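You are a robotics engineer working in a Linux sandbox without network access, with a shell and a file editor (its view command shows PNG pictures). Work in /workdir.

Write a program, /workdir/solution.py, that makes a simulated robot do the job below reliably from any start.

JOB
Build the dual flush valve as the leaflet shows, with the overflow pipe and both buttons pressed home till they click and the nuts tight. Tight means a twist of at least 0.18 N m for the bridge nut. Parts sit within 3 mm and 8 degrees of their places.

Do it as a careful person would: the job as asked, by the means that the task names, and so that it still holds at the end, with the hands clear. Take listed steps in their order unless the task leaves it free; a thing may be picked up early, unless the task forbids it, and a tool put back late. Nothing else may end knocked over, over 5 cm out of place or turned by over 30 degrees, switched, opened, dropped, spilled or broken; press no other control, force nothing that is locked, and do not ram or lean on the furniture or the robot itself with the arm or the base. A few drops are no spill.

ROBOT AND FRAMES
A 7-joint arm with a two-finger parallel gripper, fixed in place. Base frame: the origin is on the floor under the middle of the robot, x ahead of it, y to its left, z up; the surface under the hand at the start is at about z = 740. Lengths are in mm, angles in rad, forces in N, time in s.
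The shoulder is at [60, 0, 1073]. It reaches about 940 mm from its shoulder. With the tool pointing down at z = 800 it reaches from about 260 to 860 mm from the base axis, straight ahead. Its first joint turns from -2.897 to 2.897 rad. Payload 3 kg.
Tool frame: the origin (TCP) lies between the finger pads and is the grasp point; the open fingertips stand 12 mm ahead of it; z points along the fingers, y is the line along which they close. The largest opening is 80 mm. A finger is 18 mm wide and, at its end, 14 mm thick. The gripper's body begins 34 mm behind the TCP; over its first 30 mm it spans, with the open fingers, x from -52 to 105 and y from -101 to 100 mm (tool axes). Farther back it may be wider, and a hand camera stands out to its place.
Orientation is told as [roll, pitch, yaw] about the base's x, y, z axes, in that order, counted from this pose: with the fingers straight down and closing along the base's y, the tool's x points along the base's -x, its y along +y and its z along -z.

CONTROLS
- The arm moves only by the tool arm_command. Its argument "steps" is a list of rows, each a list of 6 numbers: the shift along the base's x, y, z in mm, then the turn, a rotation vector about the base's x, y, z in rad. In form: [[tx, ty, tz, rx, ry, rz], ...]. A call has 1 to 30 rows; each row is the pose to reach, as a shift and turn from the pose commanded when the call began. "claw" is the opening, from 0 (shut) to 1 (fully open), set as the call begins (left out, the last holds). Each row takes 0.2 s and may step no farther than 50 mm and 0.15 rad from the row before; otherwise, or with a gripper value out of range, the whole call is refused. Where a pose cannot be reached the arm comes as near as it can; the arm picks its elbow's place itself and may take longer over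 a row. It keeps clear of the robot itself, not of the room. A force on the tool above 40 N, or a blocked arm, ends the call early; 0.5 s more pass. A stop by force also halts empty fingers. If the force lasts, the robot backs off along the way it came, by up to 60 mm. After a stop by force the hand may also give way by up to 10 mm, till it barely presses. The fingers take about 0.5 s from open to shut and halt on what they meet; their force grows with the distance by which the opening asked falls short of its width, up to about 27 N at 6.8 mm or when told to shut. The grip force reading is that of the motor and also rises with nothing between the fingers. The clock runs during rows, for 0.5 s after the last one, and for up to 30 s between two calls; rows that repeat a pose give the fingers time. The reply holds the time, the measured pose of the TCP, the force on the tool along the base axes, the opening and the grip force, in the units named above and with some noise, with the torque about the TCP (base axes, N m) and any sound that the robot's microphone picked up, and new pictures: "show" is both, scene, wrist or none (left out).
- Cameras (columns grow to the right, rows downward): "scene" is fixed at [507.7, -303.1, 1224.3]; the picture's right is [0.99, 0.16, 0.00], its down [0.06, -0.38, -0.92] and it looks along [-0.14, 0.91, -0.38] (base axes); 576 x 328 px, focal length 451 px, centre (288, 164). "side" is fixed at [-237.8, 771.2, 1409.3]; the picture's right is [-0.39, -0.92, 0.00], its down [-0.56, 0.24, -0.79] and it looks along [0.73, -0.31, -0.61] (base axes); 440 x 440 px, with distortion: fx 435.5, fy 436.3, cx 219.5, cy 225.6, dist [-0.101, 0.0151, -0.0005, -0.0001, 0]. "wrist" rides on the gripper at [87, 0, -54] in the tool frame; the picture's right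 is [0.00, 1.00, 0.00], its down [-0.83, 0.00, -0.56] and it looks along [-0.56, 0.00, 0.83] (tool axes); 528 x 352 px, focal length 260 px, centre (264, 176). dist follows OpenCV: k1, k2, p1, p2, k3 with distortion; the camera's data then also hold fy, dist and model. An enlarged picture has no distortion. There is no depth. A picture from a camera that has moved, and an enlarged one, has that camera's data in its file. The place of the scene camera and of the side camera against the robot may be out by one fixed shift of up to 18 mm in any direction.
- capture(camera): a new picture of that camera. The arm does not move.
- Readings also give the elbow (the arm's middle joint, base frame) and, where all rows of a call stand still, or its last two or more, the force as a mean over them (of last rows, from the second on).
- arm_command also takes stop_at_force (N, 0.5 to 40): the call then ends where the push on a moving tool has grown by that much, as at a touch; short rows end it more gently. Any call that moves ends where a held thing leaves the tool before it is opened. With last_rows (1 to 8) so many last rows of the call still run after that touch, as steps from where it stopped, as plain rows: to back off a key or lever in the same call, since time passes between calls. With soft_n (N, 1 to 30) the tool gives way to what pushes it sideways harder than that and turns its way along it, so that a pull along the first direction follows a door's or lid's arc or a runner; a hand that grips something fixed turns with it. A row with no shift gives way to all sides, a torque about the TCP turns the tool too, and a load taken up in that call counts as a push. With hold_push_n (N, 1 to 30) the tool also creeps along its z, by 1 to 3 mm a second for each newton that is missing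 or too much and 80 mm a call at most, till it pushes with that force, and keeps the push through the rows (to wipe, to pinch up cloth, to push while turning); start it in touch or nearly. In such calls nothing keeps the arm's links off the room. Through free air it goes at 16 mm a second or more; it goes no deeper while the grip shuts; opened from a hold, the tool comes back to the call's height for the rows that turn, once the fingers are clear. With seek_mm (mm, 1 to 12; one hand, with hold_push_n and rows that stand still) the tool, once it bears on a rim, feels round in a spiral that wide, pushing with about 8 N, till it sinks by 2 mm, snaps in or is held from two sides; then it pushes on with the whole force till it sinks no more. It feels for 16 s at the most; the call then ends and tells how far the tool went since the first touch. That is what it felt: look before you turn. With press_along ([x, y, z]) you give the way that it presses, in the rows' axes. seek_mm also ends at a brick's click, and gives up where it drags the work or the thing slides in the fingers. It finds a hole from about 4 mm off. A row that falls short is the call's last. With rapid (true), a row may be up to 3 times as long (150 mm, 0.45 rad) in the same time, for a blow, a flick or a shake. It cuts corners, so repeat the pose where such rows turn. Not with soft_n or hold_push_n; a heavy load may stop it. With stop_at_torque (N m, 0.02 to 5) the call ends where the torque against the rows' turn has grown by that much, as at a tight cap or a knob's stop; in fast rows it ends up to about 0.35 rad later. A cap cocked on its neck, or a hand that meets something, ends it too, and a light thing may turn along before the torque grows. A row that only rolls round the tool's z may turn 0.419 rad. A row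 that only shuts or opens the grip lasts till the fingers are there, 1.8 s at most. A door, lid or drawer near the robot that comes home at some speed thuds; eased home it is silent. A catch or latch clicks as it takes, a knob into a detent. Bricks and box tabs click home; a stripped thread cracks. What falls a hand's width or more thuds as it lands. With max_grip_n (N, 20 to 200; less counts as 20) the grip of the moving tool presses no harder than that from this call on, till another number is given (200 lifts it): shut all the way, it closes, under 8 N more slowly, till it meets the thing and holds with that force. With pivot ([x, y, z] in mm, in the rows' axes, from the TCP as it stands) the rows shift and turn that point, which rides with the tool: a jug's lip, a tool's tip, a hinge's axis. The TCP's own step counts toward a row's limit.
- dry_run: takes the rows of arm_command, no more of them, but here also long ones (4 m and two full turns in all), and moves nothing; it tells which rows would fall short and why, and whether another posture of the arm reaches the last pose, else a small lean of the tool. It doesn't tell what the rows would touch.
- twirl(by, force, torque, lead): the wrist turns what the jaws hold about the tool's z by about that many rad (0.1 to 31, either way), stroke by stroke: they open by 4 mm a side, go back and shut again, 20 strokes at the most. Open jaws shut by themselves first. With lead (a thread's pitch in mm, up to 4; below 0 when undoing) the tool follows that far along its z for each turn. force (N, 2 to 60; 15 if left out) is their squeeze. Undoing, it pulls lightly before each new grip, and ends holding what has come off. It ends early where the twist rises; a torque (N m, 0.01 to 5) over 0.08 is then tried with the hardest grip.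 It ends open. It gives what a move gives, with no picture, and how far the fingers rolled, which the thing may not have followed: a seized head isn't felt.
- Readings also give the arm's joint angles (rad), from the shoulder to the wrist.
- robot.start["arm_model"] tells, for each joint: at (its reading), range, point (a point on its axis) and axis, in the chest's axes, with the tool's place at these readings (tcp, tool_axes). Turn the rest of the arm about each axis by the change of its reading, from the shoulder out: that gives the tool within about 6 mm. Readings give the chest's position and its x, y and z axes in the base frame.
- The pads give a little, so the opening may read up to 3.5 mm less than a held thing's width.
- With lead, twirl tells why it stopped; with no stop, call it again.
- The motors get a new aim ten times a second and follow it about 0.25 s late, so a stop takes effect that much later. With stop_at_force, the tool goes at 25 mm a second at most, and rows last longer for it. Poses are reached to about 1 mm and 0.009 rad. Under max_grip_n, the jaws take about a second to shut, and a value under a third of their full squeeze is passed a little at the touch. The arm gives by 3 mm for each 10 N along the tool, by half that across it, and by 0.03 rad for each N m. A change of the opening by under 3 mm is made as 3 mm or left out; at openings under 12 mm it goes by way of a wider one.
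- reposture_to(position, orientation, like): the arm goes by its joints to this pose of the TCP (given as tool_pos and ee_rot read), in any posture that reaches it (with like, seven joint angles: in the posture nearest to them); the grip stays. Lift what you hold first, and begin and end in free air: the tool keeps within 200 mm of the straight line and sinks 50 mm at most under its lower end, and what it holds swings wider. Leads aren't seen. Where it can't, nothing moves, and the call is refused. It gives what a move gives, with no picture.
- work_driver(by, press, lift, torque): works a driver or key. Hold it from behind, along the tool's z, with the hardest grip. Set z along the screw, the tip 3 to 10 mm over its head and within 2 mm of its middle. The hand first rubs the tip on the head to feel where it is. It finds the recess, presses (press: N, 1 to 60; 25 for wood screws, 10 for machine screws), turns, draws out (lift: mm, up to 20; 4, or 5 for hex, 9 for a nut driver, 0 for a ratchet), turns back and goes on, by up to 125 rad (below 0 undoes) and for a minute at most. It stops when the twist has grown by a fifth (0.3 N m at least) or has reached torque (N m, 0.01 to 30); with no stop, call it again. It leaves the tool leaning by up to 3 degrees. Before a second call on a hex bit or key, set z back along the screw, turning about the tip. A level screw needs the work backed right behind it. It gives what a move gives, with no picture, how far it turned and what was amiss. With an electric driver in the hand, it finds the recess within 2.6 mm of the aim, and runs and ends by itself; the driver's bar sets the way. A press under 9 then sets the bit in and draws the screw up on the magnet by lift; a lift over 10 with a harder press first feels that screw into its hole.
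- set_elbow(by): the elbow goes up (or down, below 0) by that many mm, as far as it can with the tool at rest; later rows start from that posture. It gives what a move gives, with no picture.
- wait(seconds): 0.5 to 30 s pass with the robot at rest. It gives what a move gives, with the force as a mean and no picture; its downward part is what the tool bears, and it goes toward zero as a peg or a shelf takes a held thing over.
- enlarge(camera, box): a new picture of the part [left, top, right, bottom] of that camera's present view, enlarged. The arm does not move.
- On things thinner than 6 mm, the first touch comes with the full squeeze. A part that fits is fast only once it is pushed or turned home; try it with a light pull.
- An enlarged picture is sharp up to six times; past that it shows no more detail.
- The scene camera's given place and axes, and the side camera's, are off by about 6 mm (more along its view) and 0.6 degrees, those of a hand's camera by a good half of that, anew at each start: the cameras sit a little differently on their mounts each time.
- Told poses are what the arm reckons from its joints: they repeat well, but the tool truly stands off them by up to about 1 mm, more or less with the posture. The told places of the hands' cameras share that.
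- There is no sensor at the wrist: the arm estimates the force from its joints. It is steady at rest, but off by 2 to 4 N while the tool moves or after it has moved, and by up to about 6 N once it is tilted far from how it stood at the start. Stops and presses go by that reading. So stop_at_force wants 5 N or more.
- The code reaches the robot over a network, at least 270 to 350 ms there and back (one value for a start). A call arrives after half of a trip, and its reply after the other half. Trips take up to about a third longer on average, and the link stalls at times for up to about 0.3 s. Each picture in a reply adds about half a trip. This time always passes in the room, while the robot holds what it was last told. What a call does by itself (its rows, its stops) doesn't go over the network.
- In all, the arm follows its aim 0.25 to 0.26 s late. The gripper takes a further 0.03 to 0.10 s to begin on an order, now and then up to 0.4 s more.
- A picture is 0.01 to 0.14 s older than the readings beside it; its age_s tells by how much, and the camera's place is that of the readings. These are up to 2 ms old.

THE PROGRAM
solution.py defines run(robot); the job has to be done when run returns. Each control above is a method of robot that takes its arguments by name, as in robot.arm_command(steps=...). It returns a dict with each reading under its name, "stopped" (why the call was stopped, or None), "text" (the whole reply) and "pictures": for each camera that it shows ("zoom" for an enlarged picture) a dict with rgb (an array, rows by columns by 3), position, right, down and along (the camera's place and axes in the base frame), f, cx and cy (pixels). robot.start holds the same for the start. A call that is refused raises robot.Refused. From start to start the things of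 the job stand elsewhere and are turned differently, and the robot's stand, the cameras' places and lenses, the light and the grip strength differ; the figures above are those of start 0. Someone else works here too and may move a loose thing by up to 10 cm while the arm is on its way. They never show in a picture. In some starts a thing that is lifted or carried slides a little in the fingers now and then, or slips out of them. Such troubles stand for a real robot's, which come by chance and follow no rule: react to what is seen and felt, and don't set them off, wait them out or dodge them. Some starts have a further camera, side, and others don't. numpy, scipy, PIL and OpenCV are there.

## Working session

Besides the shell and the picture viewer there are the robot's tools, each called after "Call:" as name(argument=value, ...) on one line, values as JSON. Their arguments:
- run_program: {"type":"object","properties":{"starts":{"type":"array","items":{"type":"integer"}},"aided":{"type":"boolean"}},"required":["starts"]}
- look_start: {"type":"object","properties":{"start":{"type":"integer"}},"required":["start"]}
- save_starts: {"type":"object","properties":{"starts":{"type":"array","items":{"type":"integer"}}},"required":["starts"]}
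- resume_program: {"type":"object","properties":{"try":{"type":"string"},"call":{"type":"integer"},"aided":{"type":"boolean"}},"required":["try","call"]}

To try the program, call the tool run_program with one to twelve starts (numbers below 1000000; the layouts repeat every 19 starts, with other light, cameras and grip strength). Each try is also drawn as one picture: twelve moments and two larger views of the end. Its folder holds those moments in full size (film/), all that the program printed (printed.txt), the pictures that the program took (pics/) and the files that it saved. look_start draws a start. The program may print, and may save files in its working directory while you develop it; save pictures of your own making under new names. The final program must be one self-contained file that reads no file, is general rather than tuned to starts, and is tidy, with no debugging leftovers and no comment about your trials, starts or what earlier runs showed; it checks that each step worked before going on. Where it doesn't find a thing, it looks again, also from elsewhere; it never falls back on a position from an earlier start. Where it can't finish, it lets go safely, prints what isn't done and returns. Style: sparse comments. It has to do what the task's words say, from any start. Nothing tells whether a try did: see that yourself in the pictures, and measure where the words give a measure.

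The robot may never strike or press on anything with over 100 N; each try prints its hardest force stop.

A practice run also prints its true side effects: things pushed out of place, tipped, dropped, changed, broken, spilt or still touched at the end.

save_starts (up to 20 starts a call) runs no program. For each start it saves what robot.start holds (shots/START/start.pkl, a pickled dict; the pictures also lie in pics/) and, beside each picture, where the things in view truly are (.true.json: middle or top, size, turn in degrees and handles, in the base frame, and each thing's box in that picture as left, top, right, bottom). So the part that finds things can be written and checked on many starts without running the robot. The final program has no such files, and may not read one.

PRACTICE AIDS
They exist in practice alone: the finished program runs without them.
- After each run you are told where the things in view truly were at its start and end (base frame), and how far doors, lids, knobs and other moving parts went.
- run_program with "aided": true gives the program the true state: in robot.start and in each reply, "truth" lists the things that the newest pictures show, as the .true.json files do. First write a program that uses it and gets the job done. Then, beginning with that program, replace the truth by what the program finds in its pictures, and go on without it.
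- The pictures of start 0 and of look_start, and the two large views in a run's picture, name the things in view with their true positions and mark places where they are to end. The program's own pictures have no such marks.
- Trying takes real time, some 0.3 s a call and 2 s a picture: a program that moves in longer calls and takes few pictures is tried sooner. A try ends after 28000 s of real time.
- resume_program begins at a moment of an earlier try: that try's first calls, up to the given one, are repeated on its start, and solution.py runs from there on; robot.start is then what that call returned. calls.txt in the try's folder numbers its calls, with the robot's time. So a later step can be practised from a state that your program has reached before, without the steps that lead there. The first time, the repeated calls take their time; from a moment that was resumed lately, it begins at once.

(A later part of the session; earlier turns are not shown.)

```bash
cd /workdir/runs; for s in 76 89; do echo "=== $s"; grep -n "left the tool'\|Setback\|again\|take \|missing" 030_start$s/log.txt | cut -c1-150 | tail -42 | head -32; done
```

```text
=== 76
106:  again overflow pipe (array([-274.8,  -33.8,   52.2]), 0)
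107:  take lean0 pitch0 cost21 w38 True
118:  again valve bridge (array([ 185.6, -166.2,    6. ]), 0)
119:  take lean0 pitch0 cost22 w46 True
122:Setback: the arm stopped on its way: stopped in row 4: the held thing left the tool; the commanded pose is now the measured one.
125:  missing [] tilted [('blue push rod', 90)]
127:  again valve bridge (array([ 184.3, -167. ,    6. ]), 0)
128:  take lean0 pitch0 cost22 w46 True
139:  again left bridge nut (array([287.7, -52.4,   7.4]), 0)
140:  take lean0 pitch0 cost22 w41 True
143:Setback: STRESS drop of left bridge nut.
146:  again left bridge nut None
149:  missing [] tilted [('blue push rod', 90)]
152:  again left bridge nut (array([179.3, -15.3,   7.1]), 0)
153:  take lean5 pitch5 cost44 w41 True
172:  again right bridge nut (array([115.2,  11.2,   7.5]), 0)
173:  take lean10 pitch10 cost48 w40 True
192:  again green push rod (array([220.2,  -3.1,  28. ]), 0)
193:  take lean0 pitch0 cost19 w30 True
196:Setback: the arm stopped on its way: stopped in row 4: the held thing left the tool; the commanded pose is now the measured one.
199:  missing [] tilted [('blue push rod', 90)]
201:  again green push rod (array([220.8,  -2. ,  27.9]), 0)
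202:  take lean0 pitch0 cost19 w30 True
205:Setback: the arm stopped on its way: stopped in row 4: the held thing left the tool; the commanded pose is now the measured one.
208:  again green push rod None
219:  missing [] tilted [('green push rod', 88), ('blue push rod', 90)]
222:  again green push rod (array([98.5, 53.6,  7.3]), 89)
224:Setback: the fingers can't get at the green push rod.
227:  missing [] tilted [('green push rod', 89), ('blue push rod', 90)]
230:  again green push rod (array([98.5, 53.6,  7.7]), 89)
232:Setback: the fingers can't get at the green push rod.
235:  missing [] tilted [('green push rod', 89), ('blue push rod', 90)]
=== 89
118:  take lean28 pitch152 cost206 w48 False
123:  again small float (array([-144.5, -146.4,   19. ]), 87)
124:  take lean25 pitch62 cost104 w56 False
129:  again small float (array([-139.9, -144.6,    9.8]), 0)
130:  take lean0 pitch0 cost19 w56 True
141:  again overflow pipe (array([-275.3,  -35. ,   52.3]), 0)
142:  take lean0 pitch0 cost19 w38 True
145:Setback: the overflow pipe isn't in the fingers as it was.
151:  again overflow pipe None
153:  missing [] tilted [('right bridge nut', 3)]
156:  again overflow pipe (array([-282.3,  -50.2,   52.1]), 0)
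157:  take lean0 pitch0 cost19 w38 True
162:  #694 arm_command ['hold_push_n', 'seek_mm', 'press_along'] F [-1.1, 1.4, 1.9] w 22.1 ['mean force: [-0.75, -0.56, 7.1]', 'the tool went since th
170:  again valve bridge (array([ 140.8, -157.6,    5.9]), 0)
171:  take lean0 pitch0 cost49 w46 True
176:  #740 arm_command ['hold_push_n', 'seek_mm', 'press_along'] F [-0.9, 2.0, 1.4] w 31.3 ['mean force: [-2.28, 0.05, 6.12]', 'the tool went since th
184:  again left bridge nut (array([244.9,  84.3,   7.4]), 0)
185:  take lean0 pitch0 cost20 w41 True
188:Setback: STRESS drop of left bridge nut.
192:  again left bridge nut None
193:  again small button (array([291.9,  36.6,   7.2]), 0)
202:  missing [] tilted [('left bridge nut', 178), ('right bridge nut', 3)]
205:  again left bridge nut (array([105.9,  69.3,   7.5]), 178)
207:Setback: the fingers can't get at the left bridge nut.
210:  missing [] tilted [('left bridge nut', 178), ('right bridge nut', 3)]
213:  again left bridge nut (array([105.9,  69.2,   7.2]), 179)
215:Setback: the fingers can't get at the left bridge nut.
218:  missing [] tilted [('left bridge nut', 179), ('right bridge nut', 3)]
221:  again left bridge nut (array([106. ,  69.3,   7.3]), 179)
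223:Setback: the fingers can't get at the left bridge nut.
226:  missing [] tilted [('left bridge nut', 179), ('right bridge nut', 3)]
229:  again left bridge nut (array([106. ,  69.4,   7.3]), 178)
```

```bash
cd /workdir/runs; echo "=== 82"; grep "left the tool'\|Setback\|again\|take \|missing\|==" 030_start82/log.txt | cut -c1-140 | sed -n 3,52p; echo "=== 86"; grep "  #\|Setback\|again\|take \|STRESS\|held" 030_start86/log.txt | cut -c1-200 | sed -n 5,36p; echo "=== 93"; grep -v "stand \[" 030_start93/log.txt | cut -c1-140 | sed -n '/bring ballast/,$p' | head -24
```

```text
=== 82
== bring flush seal #97 t172 real224
  again flush seal (array([-140.2,   29.9,   12.3]), 0)
  take lean0 pitch0 cost31 w66 True
Setback: STRESS drop of flush seal.
== secure flush seal #121 t212 real261
Setback: the flush seal isn't on the stand.
== survey  #141 t251 real293
  missing [] tilted [('flush seal', 29)]
== bring flush seal #192 t320 real358
  again flush seal (array([-85.7,  33.3,  13.8]), 29)
== make_room flush seal #199 t335 real436
Setback: the fingers can't get at the flush seal.
== survey  #201 t368 real731
  missing [] tilted [('flush seal', 29)]
== bring flush seal #246 t413 real767
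  again flush seal (array([-85.7,  33.3,  13.8]), 29)
== make_room flush seal #253 t435 real857
Setback: the fingers can't get at the flush seal.
== survey  #255 t469 real1166
  missing [] tilted [('flush seal', 29)]
== bring flush seal #301 t514 real1202
  again flush seal (array([-85.8,  33.4,  14. ]), 29)
== make_room flush seal #308 t535 real1283
Setback: the fingers can't get at the flush seal.
== survey  #310 t569 real1591
  missing [] tilted [('flush seal', 29)]
== bring flush seal #354 t611 real1639
  again flush seal (array([-85.9,  33.3,  13.7]), 29)
== make_room flush seal #362 t634 real1725
Setback: the fingers can't get at the flush seal.
== survey  #364 t668 real2042
  missing [] tilted [('flush seal', 29)]
== bring flush seal #409 t713 real2097
  again flush seal (array([-86. ,  33.5,  13.7]), 29)
== make_room flush seal #416 t734 real2183
Setback: the fingers can't get at the flush seal.
== survey  #418 t768 real2523
  missing [] tilted [('flush seal', 29)]
== bring flush seal #461 t809 real2572
  again flush seal (array([-85.8,  33.2,  14. ]), 29)
  take lean15 pitch14 cost198 w65 False
== set_down  #478 t879 real2676
== bring flush seal #485 t896 real2699
  again flush seal (array([-118.6, -153.5,    2.5]), 180)
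  take lean0 pitch0 cost44 w66 True
== secure flush seal #530 t956 real2821
== bring lift tube #539 t965 real2831
  again lift tube (array([-221.5,   61.9,   39.7]), 0)
  take lean14 pitch14 cost51 w35 True
== secure lift tube #597 t1052 real3031
=== 86
  held 0.64 [-0.01  0.    0.49] [ 0. -0. -0.]
  again lift tube (array([-215. ,   40.3,   40.1]), 0)
  take lean0 pitch0 cost20 w36 True
  #197 arm_command [] F [1.8, -1.5, 0.1] w 0.0 ['stopped in row 4: the held thing left the tool; the commanded pose is now the measured one']
Setback: the lift tube didn't come along.
== survey  #200 t336 real399
  again lift tube (array([-214.5,   40.2,   39.9]), 0)
  take lean0 pitch0 cost20 w36 True
  held 0.80 [-0.5  -0.54 -0.69] [0.01 0.   0.  ]
  held 0.72 [0.17 0.42 0.51] [-0. -0. -0.]
  again ballast ring (array([ -15.1, -103.6,    5.7]), 0)
STRESS flip ballast ring
Setback: the fingers can't get at the ballast ring.
== survey  #315 t505 real677
  again ballast ring (array([ -15.2, -103.4,    5.4]), 0)
  take lean0 pitch0 cost26 w52 True
  held 0.71 [ 0.03 -0.27 -0.21] [-0.  0.  0.]
  held 0.71 [-0.03  0.53  0.91] [ 0. -0. -0.]
  again large float (array([-248.9, -187.6,   13.1]), 0)
STRESS flip large float
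  take lean28 pitch152 cost197 w63 False
  held 0.74 [-0.07 -0.09 -0.07] [ 0.01  0.   -0.  ]
== set_down  #428 t651 real807
  #432 arm_command ['stop_at_force'] F [-0.6, -0.1, 0.9] w 48.3 ['stopped in row 11']
  again large float (array([ 234.7, -144.5,   25.4]), 90)
  take lean32 pitch58 cost108 w59 False
  held 0.72 [ 0.34 -0.46  0.54] [0. 0. 0.]
== set_down  #450 t704 real873
  #454 arm_command ['stop_at_force'] F [1.8, -0.8, 0.4] w 48.3 ['stopped in row 11']
  again large float (array([-236.7, -149.2,   13. ]), 0)
  take lean0 pitch0 cost20 w64 True
  held 0.65 [ 0.27 -0.07 -0.28] [-0.01  0.    0.  ]
=== 93
== bring ballast ring #202 t278 real424
  again ballast ring (array([-222.9,   20.3,    5.5]), 0)
  take lean0 pitch0 cost25 w52 True
  held 0.72 [ 0.06  0.09 -0.15] [-0.   -0.01  0.  ]
Setback: STRESS hover drop of ballast ring.
== secure ballast ring #224 t314 real455
  guide 0.01 [ 0.06  0.03 -1.4 ] tilt 0
  guide 0.02 [-0.42 -0.09 48.39] tilt 0
  guide 0.02 [-0.12  0.17 44.77] tilt 0
Setback: the ballast ring isn't on the stand.
== survey  #245 t350 real483
  missing ['ballast ring'] tilted [('right bridge nut', 20)]
== bring ballast ring #291 t391 real520
== survey  #291 t391 real520
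  missing ['ballast ring'] tilted [('right bridge nut', 20)]
== survey  #338 t441 real560
  missing ['ballast ring'] tilted [('right bridge nut', 20)]
Setback: the ballast ring is nowhere to be seen.
== secure ballast ring #386 t499 real603
  guide 0.01 [-0.27 -1.31 73.2 ] tilt 2
  guide 0.02 [-0.27 -0.1  46.33] tilt 0
  guide 0.02 [-0.29  0.03 46.6 ] tilt 0
Setback: the ballast ring isn't on the stand.
== survey  #406 t537 real629
```

```bash
cd /workdir/dev; ls; wc -l p*.py lib.py; cat build.sh
```

```text
__pycache__
arm0.py
base0.py
build.sh
c1.py
cal.pkl
cu.py
d0.py
d1.py
d2.py
d3.py
d4.py
d5.py
d6.py
d6b.py
d7.py
data.py
dbg.py
drv.py
ed.py
g0.py
g1.py
g2.py
gt.pkl
gt.py
leaf.pkl
lib.py
m1.py
m2.py
m3.py
m4.py
m5.py
m6.py
measure.py
mont.py
p0_head.py
p1_shapes.py
p2_vision.py
p3_find.py
p4_arm.py
p5_plan.py
p6_job.py
p7_work.py
par.sh
stand.pkl
state126.pkl
stress.py
t0.py
t1.py
v0.py
    92 p0_head.py
   318 p1_shapes.py
   254 p2_vision.py
   195 p3_find.py
   201 p4_arm.py
   300 p5_plan.py
   254 p6_job.py
   310 p7_work.py
  1924 lib.py
  3848 total
cd /workdir/dev; cat p[0-9]_*.py > lib.py
```

```bash
cd /workdir/dev; cat p0_head.py p1_shapes.py p2_vision.py
```

```text
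"""Builds the dual flush valve. Lengths are in mm, angles in rad, forces in N."""
from contextlib import suppress
from dataclasses import dataclass
from functools import cache
from itertools import product

import cv2
import numpy as np
from scipy.spatial.transform import Rotation

X, Y, Z = np.eye(3)
DEG = np.pi / 180


def vec(*v):
    return np.array(v, float)


def norm(v):
    return float(np.linalg.norm(v))


def unit(v):
    return v / max(norm(v), 1e-9)


def turn(w):
    return cv2.Rodrigues(np.asarray(w, float))[0]


def turn_of(R):
    return Rotation.from_matrix(R).as_rotvec()


def angle(a, b):
    return float(np.arctan2(norm(np.cross(a, b)), a @ b))


def swing(a, b):
    """The shortest turn that takes direction a to direction b."""
    n = np.cross(a, b)
    if norm(n) < 1e-8:
        n = np.cross(a, X if abs(a[0]) < 0.9 else Y)
    return unit(n) * angle(a, b)


def level(v):
    return v * vec(1, 1, 0)


def heading(a):
    return vec(np.cos(a), np.sin(a), 0)


def grid(half, step, e1=X, e2=Y):
    t = np.arange(-int(half / step), int(half / step) + 1) * step
    return (t[:, None, None] * e1 + t[None, :, None] * e2).reshape(-1, 3)


@dataclass
class Pose:
    p: np.ndarray
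    R: np.ndarray

    def out(self, P):
        return np.asarray(P, float) @ self.R.T + self.p

    def into(self, P):
        return (np.asarray(P, float) - self.p) @ self.R

    def __mul__(self, other):
        return Pose(self.out(other.p), self.R @ other.R)

    def inverse(self):
        return Pose(-self.p @ self.R, self.R.T)

    def moved(self, d):
        return Pose(self.p + d, self.R)

    def turned(self, w, about):
        T = turn(w)
        return Pose(about + T @ (self.p - about), T @ self.R)

    @property
    def axis(self):
        return self.R[:, 2]


def at(x, y, z, yaw=0.0):
    return Pose(vec(x, y, z), turn(Z * yaw))


# ---------------------------------------------------------------- shapes

class Lathe:
    """A solid of revolution; a third number in a profile point weighs its rim as an edge."""

    CELL = 0.2

    def __init__(self, profile, x=0.0, y=0.0):
        self.origin = vec(x, y, 0)
        self.rz = np.array([p[:2] for p in profile], float)
        self.radius = self.rz[:, 0].max()
        self.lo = self.origin + vec(-self.radius, -self.radius, self.rz[:, 1].min())
        self.hi = self.origin + vec(self.radius, self.radius, self.rz[:, 1].max())
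        cells = np.round((self.rz - [0, self.lo[2] - 1]) / self.CELL).astype(np.int32)
        solid = np.zeros(cells.max(0)[::-1] + 6, np.uint8)
        self.solid = cv2.erode(cv2.fillPoly(solid, [cells], 1), np.ones((3, 3))) > 0
        self.rims = [(p[0], p[1], p[2] if len(p) > 2 else 1) for p in profile if p[0] > 0]
        walls = [(a, b) for a, b in zip(self.rz, self.rz[1:]) if b[1] > a[1]]
        self.walls = walls
        self.drums = np.array([(max(a[0], b[0]), a[1], b[1]) for a, b in walls])

    def inside(self, P):
        P = P - self.origin
        i = np.clip((P[..., 2] - self.lo[2] + 1) / self.CELL + 0.5, 0, self.solid.shape[0] - 1)
        j = np.minimum(np.hypot(P[..., 0], P[..., 1]) / self.CELL + 0.5, self.solid.shape[1] - 1)
        return self.solid[i.astype(int), j.astype(int)]

    def distance(self, P):
        P = P - self.origin
        r, z0, z1 = self.drums.T
        dr = np.hypot(P[:, 0], P[:, 1])[:, None] - r
        dz = np.maximum(z0 - P[:, 2:], P[:, 2:] - z1)
        return (np.hypot(dr.clip(0), dz.clip(0)) + np.maximum(dr, dz).clip(None, 0)).min(1)

    def ring(self, r, z, gap):
        n = max(12, int(2 * np.pi * r / gap))
        a = np.arange(n) * 2 * np.pi / n
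        return np.c_[r * np.cos(a), r * np.sin(a), np.full(n, z)] + self.origin

    def skin(self, gap):
        rings = [self.ring(*(a + t * (b - a)), gap) for a, b in self.walls
                 for t in np.linspace(0, 1, 2 + int((b[1] - a[1]) / gap))]
        return np.vstack(rings)

    def hulls(self):
        return [np.vstack([self.ring(r + 1.5, z, 6) for z in (z0 - 1.5, z1 + 1.5)]) for r, z0, z1 in self.drums]

    def edges(self, eye, gap):
        rows = []
        for r, z, weight in self.rims:
            if weight:
                P = self.ring(r, z, gap)
                rows.append(np.c_[P, np.cross(Z, P - self.origin) / r, np.full(len(P), weight)])
        e = eye - self.origin
        for (r0, z0), (r1, z1) in self.walls:
            k = (r0 + (r1 - r0) / (z1 - z0) * (e[2] - z0)) / max(np.hypot(e[0], e[1]), 1e-6)
            if abs(k) < 1 and z1 - z0 > 2.5:
                for side in (1, -1):
                    out = heading(np.arctan2(e[1], e[0]) + side * np.arccos(k))
                    ends = self.origin + r0 * out + z0 * Z, self.origin + r1 * out + z1 * Z
                    rows.append(line_samples(*ends, gap))
        return np.vstack(rows)


class Box:
    def __init__(self, xs, ys, zs):
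        self.lo, self.hi = np.sort(np.array([xs, ys, zs], float), 1).T
        self.corners = np.array(list(product(*zip(self.lo, self.hi))))

    def inside(self, P):
        return ((P > self.lo + 0.2) & (P < self.hi - 0.2)).all(-1)

    def distance(self, P):
        d = np.maximum(self.lo - P, P - self.hi)
        return np.linalg.norm(d.clip(0), axis=1) + d.max(1).clip(None, 0)

    def skin(self, gap):
        axes = [np.linspace(a, b, 2 + int((b - a) / gap)) for a, b in zip(self.lo, self.hi)]
        P = np.stack(np.meshgrid(*axes), -1).reshape(-1, 3)
        return P[~self.inside(P)]

    def hulls(self):
        return [self.corners + 2 * np.sign(self.corners - self.corners.mean(0))]

    def edges(self, eye, gap):
        c = self.corners
        return np.vstack([line_samples(c[i], c[i | k], gap)
                          for i in range(8) for k in (1, 2, 4) if not i & k])


class Hole(Lathe):
    """The rim of a hole in a level face."""

    def __init__(self, r, x, y, z):
        super().__init__([(r, z, 2)], x, y)

    def distance(self, P):
        return np.full(len(P), np.inf)

    def skin(self, gap):
        return np.zeros((0, 3))


def line_samples(a, b, gap):
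    n = max(1, round(norm(b - a) / gap))
    t = (np.arange(n)[:, None] + 0.5) / n
    return np.c_[a + t * (b - a), np.tile(unit(b - a), (n, 1)), np.ones(n)]


RAY_STEPS = np.r_[np.arange(0.5, 6, 0.5), np.arange(6, 30, 1.5), np.arange(30, 200, 4)]


class Shape:
    def __init__(self, *pieces, gap=2.5):
        self.pieces, self.gap = pieces, gap
        self.lo = np.min([p.lo for p in pieces], 0)
        self.hi = np.max([p.hi for p in pieces], 0)
        self.middle = (self.lo + self.hi) / 2
        self.reach = norm(self.hi - self.lo) / 2
        self.round = len(pieces) == 1 and isinstance(pieces[0], Lathe)
        self.points = np.vstack([p.skin(max(gap, self.reach / 12)) for p in pieces])
        self.known_edges = {}

    def distance(self, P):
        return np.min([p.distance(P) for p in self.pieces], 0)

    def hides(self, P, eye):
        """Which of the points this shape hides from the eye, all in its own frame."""
        d = eye - P
        d /= np.linalg.norm(d, axis=1)[:, None]
        start = (((self.middle - P) * d).sum(1) - self.reach).clip(0)
        steps = RAY_STEPS[RAY_STEPS < 2 * self.reach]
        Q = P[:, None] + (start[:, None] + steps)[..., None] * d[:, None]
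        return np.any([p.inside(Q).any(1) for p in self.pieces], 0)

    def seen_edges(self, eye):
        E = np.vstack([p.edges(eye, self.gap) for p in self.pieces])
        return E[~self.hides(E[:, :3], eye)]

    def edges(self, eye):
        """Points, tangents and weights of the edges that show from the eye."""
        d = eye - self.middle
        rise, spin = np.arctan2(d[2], np.hypot(d[0], d[1])), np.arctan2(d[1], d[0])
        step = 0.04 if self.round else 0.2 if isinstance(self.pieces[0], Box) else 0.06
        key = round(rise / step), 0 if self.round else round(spin / step), round(np.log(norm(d)) / 0.2)
        if key not in self.known_edges:
            way = np.cos(key[0] * step) * heading(key[1] * step) + np.sin(key[0] * step) * Z
            self.known_edges[key] = self.seen_edges(self.middle + np.exp(key[2] * 0.2) * way)
        E, T = self.known_edges[key], turn(-Z * spin * self.round)
        return E[:, :3] @ T, E[:, 3:6] @ T, E[:, 6]


@dataclass
class Body:
    shape: Shape
    pose: Pose

    @property
    def centre(self):
        return self.pose.out(self.shape.middle)

    @property
    def points(self):
        return self.pose.out(self.shape.points)

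    def distance(self, P):
        return self.shape.distance(self.pose.into(P))

    def hides(self, P, eye):
        return self.shape.hides(self.pose.into(P), self.pose.into(eye))

    def edges(self, eye):
        P, T, weight = self.shape.edges(self.pose.into(eye))
        return self.pose.out(P), T @ self.pose.R.T, weight


def centred(shape, centre, R):
    return Body(shape, Pose(centre - R @ shape.middle, R))


def end_for_end(body):
    return centred(body.shape, body.centre, body.pose.R @ turn(np.pi * X))


# The jig's frame: origin on the board under the stem, x along the bridge, y to the pipe's socket.
POST_X, POST_SHOULDER, POST_TOP = 56.0, 134.3, 165.0
STEM_TOP, SEAT_TOP, BASE_TOP = 100.0, 29.5, 14.6
SOCKET_Y, SOCKET_TOP = 52.0, 33.6
TABLE_TOP = -9.0
POST = [(0, BASE_TOP), (11, BASE_TOP), (11, 21.5), (7, 21.5, 0.5), (7, POST_SHOULDER),
        (3.9, POST_SHOULDER, 0.3), (3.9, 164, 0), (3, POST_TOP), (0, POST_TOP)]
STAND = Shape(
    Lathe([(0, BASE_TOP), (33.9, BASE_TOP), (33.9, 19.5), (22.65, 19.5, 0.3), (22.65, SEAT_TOP),
           (4.95, SEAT_TOP, 0.5), (4.95, 97, 0), (3.1, STEM_TOP), (0, STEM_TOP)]),
    Lathe(POST, POST_X), Lathe(POST, -POST_X),
    Lathe([(12.3, BASE_TOP, 0), (16.5, BASE_TOP), (16.5, SOCKET_TOP), (12.3, SOCKET_TOP)], 0, SOCKET_Y))
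BASE = Box((-80, 80), (-53, 77), (0, BASE_TOP))
WHOLE_STAND = Shape(*STAND.pieces, BASE, gap=5)
ORIGIN = at(0, 0, 0)
# The stand is loose: this is where it was last seen.
VALVE = Body(WHOLE_STAND, ORIGIN)
BOARD = Box((-320, 320), (-194.5, 85.5), (TABLE_TOP, 0))
BLOCK = Box((135, 215), (26, 54), (0, 28))
PEG = Lathe([(0, 0), (9, 0), (9, 10), (4.5, 10), (4.5, 18), (0, 18)], -140, 30.4)
SEAL_REST = at(*PEG.origin[:2], 10)
LEAFLET = Shape(Box((-210, 210), (0, 297), (-6, 0)), gap=6)
LEAFLET_LEAN = 60 * DEG
ROD_X, BRIDGE_TOP = 17.0, POST_SHOULDER + 12


def turned_part(*profile, gap=2.0):
    return Shape(Lathe(profile), gap=gap)


def collar(r, h):
    return turned_part((11.5, 0), (r, 0), (r, h - 1.7, 0.5), (r - 1.45, h, 0.5), (11.5, h))


def button(r):
    return turned_part((4.3, 0), (r, 0), (r, 8.3, 0.7), (r - 1.5, 9.5, 0), (r - 1.5, 10.5, 0), (r, 11.8, 0.7),
                       (r - 2, 14), (0, 14), (0, 8), (4.3, 8, 0), gap=1.5)


SEAL = turned_part((5.25, 0, 0.3), (25.9, 0), (25.9, 5, 0.5), (5.25, 5))
TUBE = turned_part((5.45, 0), (21, 0), (21, 4.6), (11, 4.6, 0.3), (11, 77, 0.5), (9.5, 80, 0.5), (5.45, 80, 2))
PIPE = turned_part((8.55, 0), (10.4, 0), (10.4, 1.6, 0), (11.8, 1.6, 0.7), (11.8, 103.4, 0.7), (10.4, 103.4, 0),
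                   (10.4, 105), (8.55, 105))
NUT = turned_part((4.4, 0), (7.5, 0), (7.5, 4.2, 0.2), (13.5, 4.2), (13.5, 15), (4.4, 15), gap=1.5)
ROD = turned_part((0, 0), (2.5, 0), (3.95, 2.3, 0.2), (3.95, 26, 0.2), (7.9, 26), (7.9, 47.7), (3.9, 47.7, 0.2),
                  (3.9, 54.5, 0.3), (2.7, 56, 0.5), (0, 56), gap=1.5)
BRIDGE = Shape(Box((-72, 72), (-16, 16), (0, 12)), *[Hole(4.45, x, 0, z) for z in (0, 12)
                                                      for x in (-POST_X, -ROD_X, ROD_X, POST_X)])


@dataclass(eq=False)
class Part:
    """The pads bear on the band, girth apart, with the TCP at grip.
    seat is its pose on the stand, tip the top of what guides it there: the part onto, or the stand.
    Once fitted it is on that guide, lift above its seat; locked means clicked home or tight."""

    name: str
    shape: Shape
    colour: str
    girth: float
    band: tuple
    grip: float
    seat: Pose
    tip: float
    onto: "Part" = None
    pose: Pose = None
    fitted: bool = False
    lift: float = 0.0
    locked: bool = False
    done: bool = False

    @property
    def clicks(self):
        return self.shape is PIPE or self.colour == "chrome"

    @property
    def proud(self):
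        """How high it rests above its seat till it is pressed or screwed home."""
        return 8.0 if self.shape is NUT else 3.0 * self.clicks

    @property
    def place(self):
        return VALVE.pose * self.seat

    @property
    def body(self):
        return Body(self.shape, self.place.moved(Z * self.lift) if self.fitted else self.pose)


def kit():
    """The parts in the leaflet's order."""
    flange, tube_top = SEAT_TOP + 10.5, SEAT_TOP + 85.5
    rod_foot, rod_top = BRIDGE_TOP - 26, BRIDGE_TOP + 30
    tube = Part("lift tube", TUBE, "white", 22, (20, 77), 68, at(0, 0, SEAT_TOP + 5.5), STEM_TOP)
    bridge = Part("valve bridge", BRIDGE, "grey", 32, (0, 12), 13, at(0, 0, POST_SHOULDER), POST_TOP)
    green, blue = (Part(f"{colour} push rod", ROD, colour, 16, (26, 48), 43, at(x, 0, rod_foot), BRIDGE_TOP, bridge)
                   for colour, x in (("green", -ROD_X), ("blue", ROD_X)))
    return [
        Part("flush seal", SEAL, "black", 52, (0, 5), 8, at(0, 0, SEAT_TOP), STEM_TOP),
        tube,
        Part("ballast ring", collar(19, 11), "gold", 38, (0, 9), 13, at(0, 0, flange), tube_top, tube),
        Part("large float", collar(25, 26), "blue", 50, (0, 24), 25, at(0, 0, flange + 11.2), tube_top, tube),
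        Part("small float", collar(21, 20), "green", 42, (0, 18), 18, at(0, 0, flange + 37.4), tube_top, tube),
        Part("overflow pipe", PIPE, "grey", 24, (35, 102), 88, at(0, SOCKET_Y, BASE_TOP + 1.5), SOCKET_TOP),
        bridge,
        Part("left bridge nut", NUT, "black", 27, (4, 15), 15, at(-POST_X, 0, BRIDGE_TOP), POST_TOP),
        Part("right bridge nut", NUT, "black", 27, (4, 15), 15, at(POST_X, 0, BRIDGE_TOP), POST_TOP),
        green,
        blue,
        Part("small button", button(11), "chrome", 22, (0, 12), 14, at(-ROD_X, 0, rod_top - 7.4), rod_top, green),
        Part("large button", button(15), "chrome", 30, (0, 12), 14, at(ROD_X, 0, rod_top - 7.4), rod_top, blue)]


def fingers(width):
    steps = (9, 14, -7, 12), (10.5, 20, -15, -7), (10.5, 26, -34, -15)
    return [Box((-x, x), (side * width / 2, side * (width / 2 + y)), z) for side in (1, -1) for x, y, *z in steps]


def floor(P):
    """The height of what lies under each point."""
    z = np.where(np.hypot(P[..., 0] - PEG.origin[0], P[..., 1] - PEG.origin[1]) < PEG.radius, 10.0, TABLE_TOP)
    for box, Q in (BOARD, P), (BASE, VALVE.pose.into(P)), (BLOCK, P):
        x, y = Q[..., 0], Q[..., 1]
        over = (x > box.lo[0]) & (x < box.hi[0]) & (y > box.lo[1]) & (y < box.hi[1])
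        z = np.maximum(z, np.where(over, box.hi[2], TABLE_TOP))
    return z


def resting(shape, R, spots):
    """Where the middle of the shape, turned by R, comes to rest over each spot."""
    P = (shape.points - shape.middle) @ R.T
    P = P[P[:, 2] < P[:, 2].min() + 12]
    P = P[np.argsort(P[:, 2])][::1 + len(P) // 40]
    return np.c_[spots[:, :2], (floor(P + spots[:, None]) - P[:, 2]).max(1)]
# ---------------------------------------------------------------- vision

BINS = 8
CAMERA_PLAY = vec(4, 4, 4, 0.006, 0.006, 0.006)


class View:
    """A picture of the hand camera in a frame; mount is the estimated error of the camera's told place."""

    def __init__(self, picture, frame, mount, blind=()):
        self.rgb = picture["rgb"]
        self.size = np.array(self.rgb.shape[1::-1])
        self.f = picture["f"]
        self.c = vec(picture["cx"], picture["cy"]) - 0.5
        u, _, vt = np.linalg.svd(np.array([picture[k] for k in ("right", "down", "along")]))
        self.told = frame.into(picture["position"]), u @ vt @ frame.R
        self.set_mount(mount)
        self.free = np.ones(self.rgb.shape[:2], np.uint8)
        for corners in blind:
            cv2.fillConvexPoly(self.free, cv2.convexHull(self.pixel(corners).astype(np.int32)), 0)
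        self.cache = {}

    def set_mount(self, mount):
        self.eye = self.told[0] + mount[:3] @ self.told[1]
        self.axes = turn(mount[3:]).T @ self.told[1]

    def pixel(self, P):
        q = (P - self.eye) @ self.axes.T
        return self.f * q[..., :2] / np.maximum(q[..., 2:], 1) + self.c

    def on_plane(self, uv, z):
        ray = np.append((uv - self.c) / self.f, 1) @ self.axes
        return self.eye + ray * (z - self.eye[2]) / min(ray[2], -1e-3)

    def scale(self, P):
        return self.f / max((P - self.eye) @ self.axes[2], 1)

    def shows(self, P, margin=2):
        uv = self.pixel(P)
        ok = ((uv > margin) & (uv < self.size - 1 - margin)).all(-1)
        j, i = np.clip(uv, 0, self.size - 1).astype(int).T
        return ok & (self.free[i, j] > 0)

    def outline(self, body):
        P, T, weight = body.edges(self.eye)
        uv = self.pixel(P)
        t = self.pixel(P + 0.1 * T) - uv
        t /= np.linalg.norm(t, axis=1)[:, None] + 1e-9
        return P, uv, np.c_[-t[:, 1], t[:, 0]], weight

    def slopes(self, shrink=1.0):
        image = self.rgb.astype(np.float32)
        if shrink > 1:
            image = cv2.resize(image, None, fx=1 / shrink, fy=1 / shrink, interpolation=cv2.INTER_AREA)
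        image = cv2.GaussianBlur(image, (0, 0), 0.9 if shrink < 1.5 else 0.7)
        return cv2.Sobel(image, -1, 1, 0) / 8, cv2.Sobel(image, -1, 0, 1) / 8

    def responses(self, shrink):
        """For each direction, how near each pixel is to an edge that faces that way, from 0 to 255."""
        if ("responses", shrink) not in self.cache:
            gx, gy = self.slopes(shrink)
            xx, yy, xy = (gx * gx).sum(2), (gy * gy).sum(2), (gx * gy).sum(2)
            way = 0.5 * np.arctan2(2 * xy, xx - yy)
            size = np.sqrt(np.hypot(xx - yy, 2 * xy))
            v, u = np.indices(size.shape, np.float32)
            du, dv = np.cos(way), np.sin(way)
            sides = [cv2.remap(size, u + k * du, v + k * dv, cv2.INTER_LINEAR,
                               borderMode=cv2.BORDER_REPLICATE) for k in (-1, 1, -3, 3)]
            crest = (size >= sides[0]) & (size >= sides[1])
            sharp = (size - 0.8 * np.minimum(sides[2], sides[3]) - 2 * np.median(size)).clip(0)
            strength = crest * sharp / (sharp + 3)
            maps = []
            for k in range(BINS):
                m = (strength * np.cos(way - k * np.pi / BINS) ** 8).astype(np.float32)
                near = cv2.dilate(m, np.ones((3, 3)))
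                maps.append(packed(np.maximum.reduce([m, 0.8 * near, 0.35 * cv2.dilate(near, np.ones((3, 3)))])))
            self.cache["responses", shrink] = np.array(maps)
        return self.cache["responses", shrink]

    def match(self, uv, normals, span):
        """Offsets along the normals to the likeliest edges, and their strengths."""
        s = np.arange(-span - 1, span + 2)
        xy = (uv[:, None] + s[:, None] * normals[:, None]).astype(np.float32)
        if "slopes" not in self.cache:
            self.cache["slopes"] = [np.rint(128 * g).astype(np.int16) for g in self.slopes()]
        gx, gy = (cv2.remap(g, xy[..., 0], xy[..., 1], cv2.INTER_LINEAR) / 128 for g in self.cache["slopes"])
        nx, ny = normals[:, None, :1], normals[:, None, 1:]
        across = np.linalg.norm(gx * nx + gy * ny, axis=2)
        along = np.linalg.norm(gy * nx - gx * ny, axis=2)
        m = across[:, 1:-1]
        peak = (m >= across[:, :-2]) & (m >= across[:, 2:]) & (m > 2.5 * along[:, 1:-1]) & (m > 2.5)
        merit = peak * m / (m + 10) * np.exp(-0.5 * (s[1:-1] / (0.6 * span)) ** 2)
        i, k = np.arange(len(uv)), merit.argmax(1)
        a, b, c = across[i, k], across[i, k + 1], across[i, k + 2]
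        offset = s[k + 1] + np.clip(0.5 * (a - c) / np.minimum(a - 2 * b + c, -1e-3), -0.5, 0.5)
        return offset, (merit[i, k] > 0) * b / (b + 8)


def packed(shares):
    return np.rint(255 * shares).astype(np.uint8)


def gather(maps, layer, uv, shifts):
    """The maps' values at each point under each shift; 0 outside."""
    h, w = maps.shape[1:]
    uv, shifts = np.rint(uv).astype(np.int32), np.rint(shifts).astype(np.int32)
    u, v = uv[:, 0] + shifts[:, :1], uv[:, 1] + shifts[:, 1:]
    inside = (u >= 0) & (u < w) & (v >= 0) & (v < h)
    return maps.take(layer * (h * w) + v * w + u, mode="clip") * inside


def unhidden(view, P, screens):
    ok = view.shows(P)
    for screen in screens:
        if ok.any():
            ok[ok] = ~screen.hides(P[ok], view.eye)
    return ok


def edge_scores(view, body, shifts, tolerance, screens=None):
    """How well the body's edges lie on the picture's, for each shift of the body."""
    centre = body.centre
    shrink = 2 ** max(0.0, round(2 * np.log2(tolerance * view.scale(centre))) / 2)
    P, uv, normals, weight = view.outline(body)
    if screens is not None:
        weight = weight * unhidden(view, P, screens)
    layer = np.rint(np.arctan2(normals[:, 1], normals[:, 0]) * BINS / np.pi).astype(np.int32) % BINS
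    moves = view.pixel(centre + shifts) - view.pixel(centre)
    values = gather(view.responses(shrink), layer, (uv + 0.5) / shrink - 0.5, moves / shrink)
    return values @ (weight / (weight.sum() + 2) / 255).astype(np.float32)


def refine(views, body, play, spans=(1.5, 1.0, 0.7, 0.5), screens=(), mount=None, guesses=None):
    """Draws the body onto the pictures' edges. play: rows of the shifts and turns that it may make
    (one sigma each). With mount, that is fitted too. guesses: where each view shows the body."""
    n = len(play)
    sigma = np.r_[np.ones(n), CAMERA_PLAY if mount is not None else []]
    x = np.r_[np.zeros(n), mount if mount is not None else []]
    start = body

    def apply():
        move = x[:n] @ play
        if mount is not None:
            for view in views:
                view.set_mount(x[n:])
        return Body(start.shape, start.pose.turned(move[3:], start.centre).moved(move[:3]))

    for span in spans:
        terms = []
        for k, view in enumerate(views):
            P, uv, normals, weight = view.outline(body)
            ok = unhidden(view, P, screens)
            if ok.sum() < 5:
                continue
            P, uv, normals, weight = P[ok], uv[ok], normals[ok], weight[ok]
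            pixels = max(2, round(span * view.scale(body.centre)))
            if guesses is not None:
                offset = normals @ (guesses[k] - view.pixel(body.centre))
            else:
                offset, strength = view.match(uv, normals, pixels)
                weight = weight * strength
            terms.append((view, body.pose.into(P), uv + offset[:, None] * normals, normals, weight, pixels / 4))
        for _ in range(4):
            H, g = np.diag(sigma ** -2), -x / sigma ** 2
            for view, local, target, normals, weight, soft in terms:
                P = body.pose.out(local)
                q = (P - view.eye) @ view.axes.T
                error = ((target - view.pixel(P)) * normals).sum(1)
                a = np.c_[normals, -(normals * q[:, :2]).sum(1) / q[:, 2]] * view.f / q[:, 2:]
                pull = a @ view.axes
                J = np.c_[pull, np.cross(P - body.centre, pull)] @ play.T
                if mount is not None:
                    J = np.c_[J, -a, -np.cross(q, a)]
                w = weight / (1 + (error / soft) ** 2) / (4 * soft ** 2)
                H, g = H + J.T @ (J * w[:, None]), g + J.T @ (w * error)
            x = x + np.linalg.solve(H, g)
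            body = apply()
    if mount is not None:
        mount[:] = x[n:]
    return body


def play(shift=(0, 0, 0), tilt=0.0, yaw=0.0):
    rows = np.diag(np.r_[shift, tilt, tilt, yaw])
    return rows[rows.any(1)]


def agreement(view, body, screens=(), within=0.4):
    """The share of the body's shown edges that the picture bears out, and the share that it shows."""
    P, uv, normals, weight = view.outline(body)
    ok = unhidden(view, P, screens)
    if ok.sum() < 5:
        return 0.0, 0.0
    limit = max(1.0, within * view.scale(body.centre))
    offset, strength = view.match(uv[ok], normals[ok], int(limit + 1.5))
    good = np.minimum(2.5 * strength, 1) * (abs(offset) < limit)
    return float(good @ weight[ok] / weight[ok].sum()), float(weight[ok].sum() / weight.sum())


def find_stand(view, height):
    """The stand's rough pose: its dark base and white seat propose places, its edges decide."""
    cell, half = 2.5, 36
    t = np.arange(-240, 240) * cell
    P = view.on_plane(view.size * vec(0.5, 0.35), height + BASE_TOP) + t[None, :, None] * X + t[:, None, None] * Y
    uv = view.pixel(P).astype(np.float32)
    grey = cv2.remap(cv2.cvtColor(view.rgb, cv2.COLOR_RGB2GRAY), uv[..., 0], uv[..., 1], cv2.INTER_LINEAR)
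    Q = grid(half * cell, cell, Y, X).reshape(2 * half + 1, 2 * half + 1, 3)
    proposals = []
    for yaw in np.arange(0, 180, 5) * DEG:
        x, y, _ = np.moveaxis(Q @ turn(Z * yaw), -1, 0)
        pattern = np.where((abs(x) < 80) & (abs(y) < 60), 60, 150)
        pattern[(np.hypot(x, y) < 34) | (np.hypot(abs(x) - POST_X, y) < 11)] = 210
        likeness = cv2.matchTemplate(grey, pattern.astype(np.uint8), cv2.TM_CCOEFF_NORMED)
        for _ in range(2):
            _, score, _, (j, i) = cv2.minMaxLoc(likeness)
            proposals.append((score, P[i + half, j + half] - Z * BASE_TOP, yaw))
            cv2.circle(likeness, (j, i), half, 0, -1)
    best = 0.0, None
    shifts = grid(14, 2)
    for _, p, yaw in sorted(proposals, key=lambda c: -c[0])[:12]:
        for flip in (0, np.pi):
            stand = Body(WHOLE_STAND, Pose(p, turn(Z * (yaw + flip))))
            scores = edge_scores(view, stand, shifts, 2.5)
            if scores.max() > best[0]:
                best = scores.max(), stand.pose.moved(shifts[scores.argmax()])
    return best


def calibrate(views, jig, mount):
    """Fits the stand and the camera's mount together; returns the stand's pose and the agreement."""
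    stand = Body(STAND, jig)
    free = play((10, 10, 6), yaw=0.1)
    for half, step in ((20, 2.0), (6, 1.0)):
        guesses = []
        for view in views:
            shifts = grid(half, step, *view.axes[:2])
            best = shifts[edge_scores(view, stand, shifts, step).argmax()]
            guesses.append(view.pixel(stand.centre + best))
        stand = refine(views, stand, free, (8,), mount=mount, guesses=guesses)
        stand = refine(views, stand, free, (3, 2, 1.2), mount=mount)
    stand = refine(views, stand, free, (1, 0.7, 0.7), mount=mount)
    return stand.pose, min(agreement(view, stand)[0] for view in views)


TILES = (0, 0, 264, 176), (264, 0, 528, 176), (0, 110, 264, 286), (264, 110, 528, 286)


def stitched(whole, tiles):
    """One picture from the doubled tiles, each brought to the exposure of the whole."""
    rgb = np.zeros((2 * TILES[-1][3], 2 * TILES[-1][2], 3), np.uint8)
    for (left, top, right, bottom), tile in zip(TILES, tiles):
        gain = whole["rgb"][top:bottom, left:right].mean((0, 1)) / tile["rgb"].mean((0, 1))
        rgb[2 * top:2 * bottom, 2 * left:2 * right] = (tile["rgb"] * gain).clip(0, 255)
    return dict(tiles[0], rgb=rgb)
```

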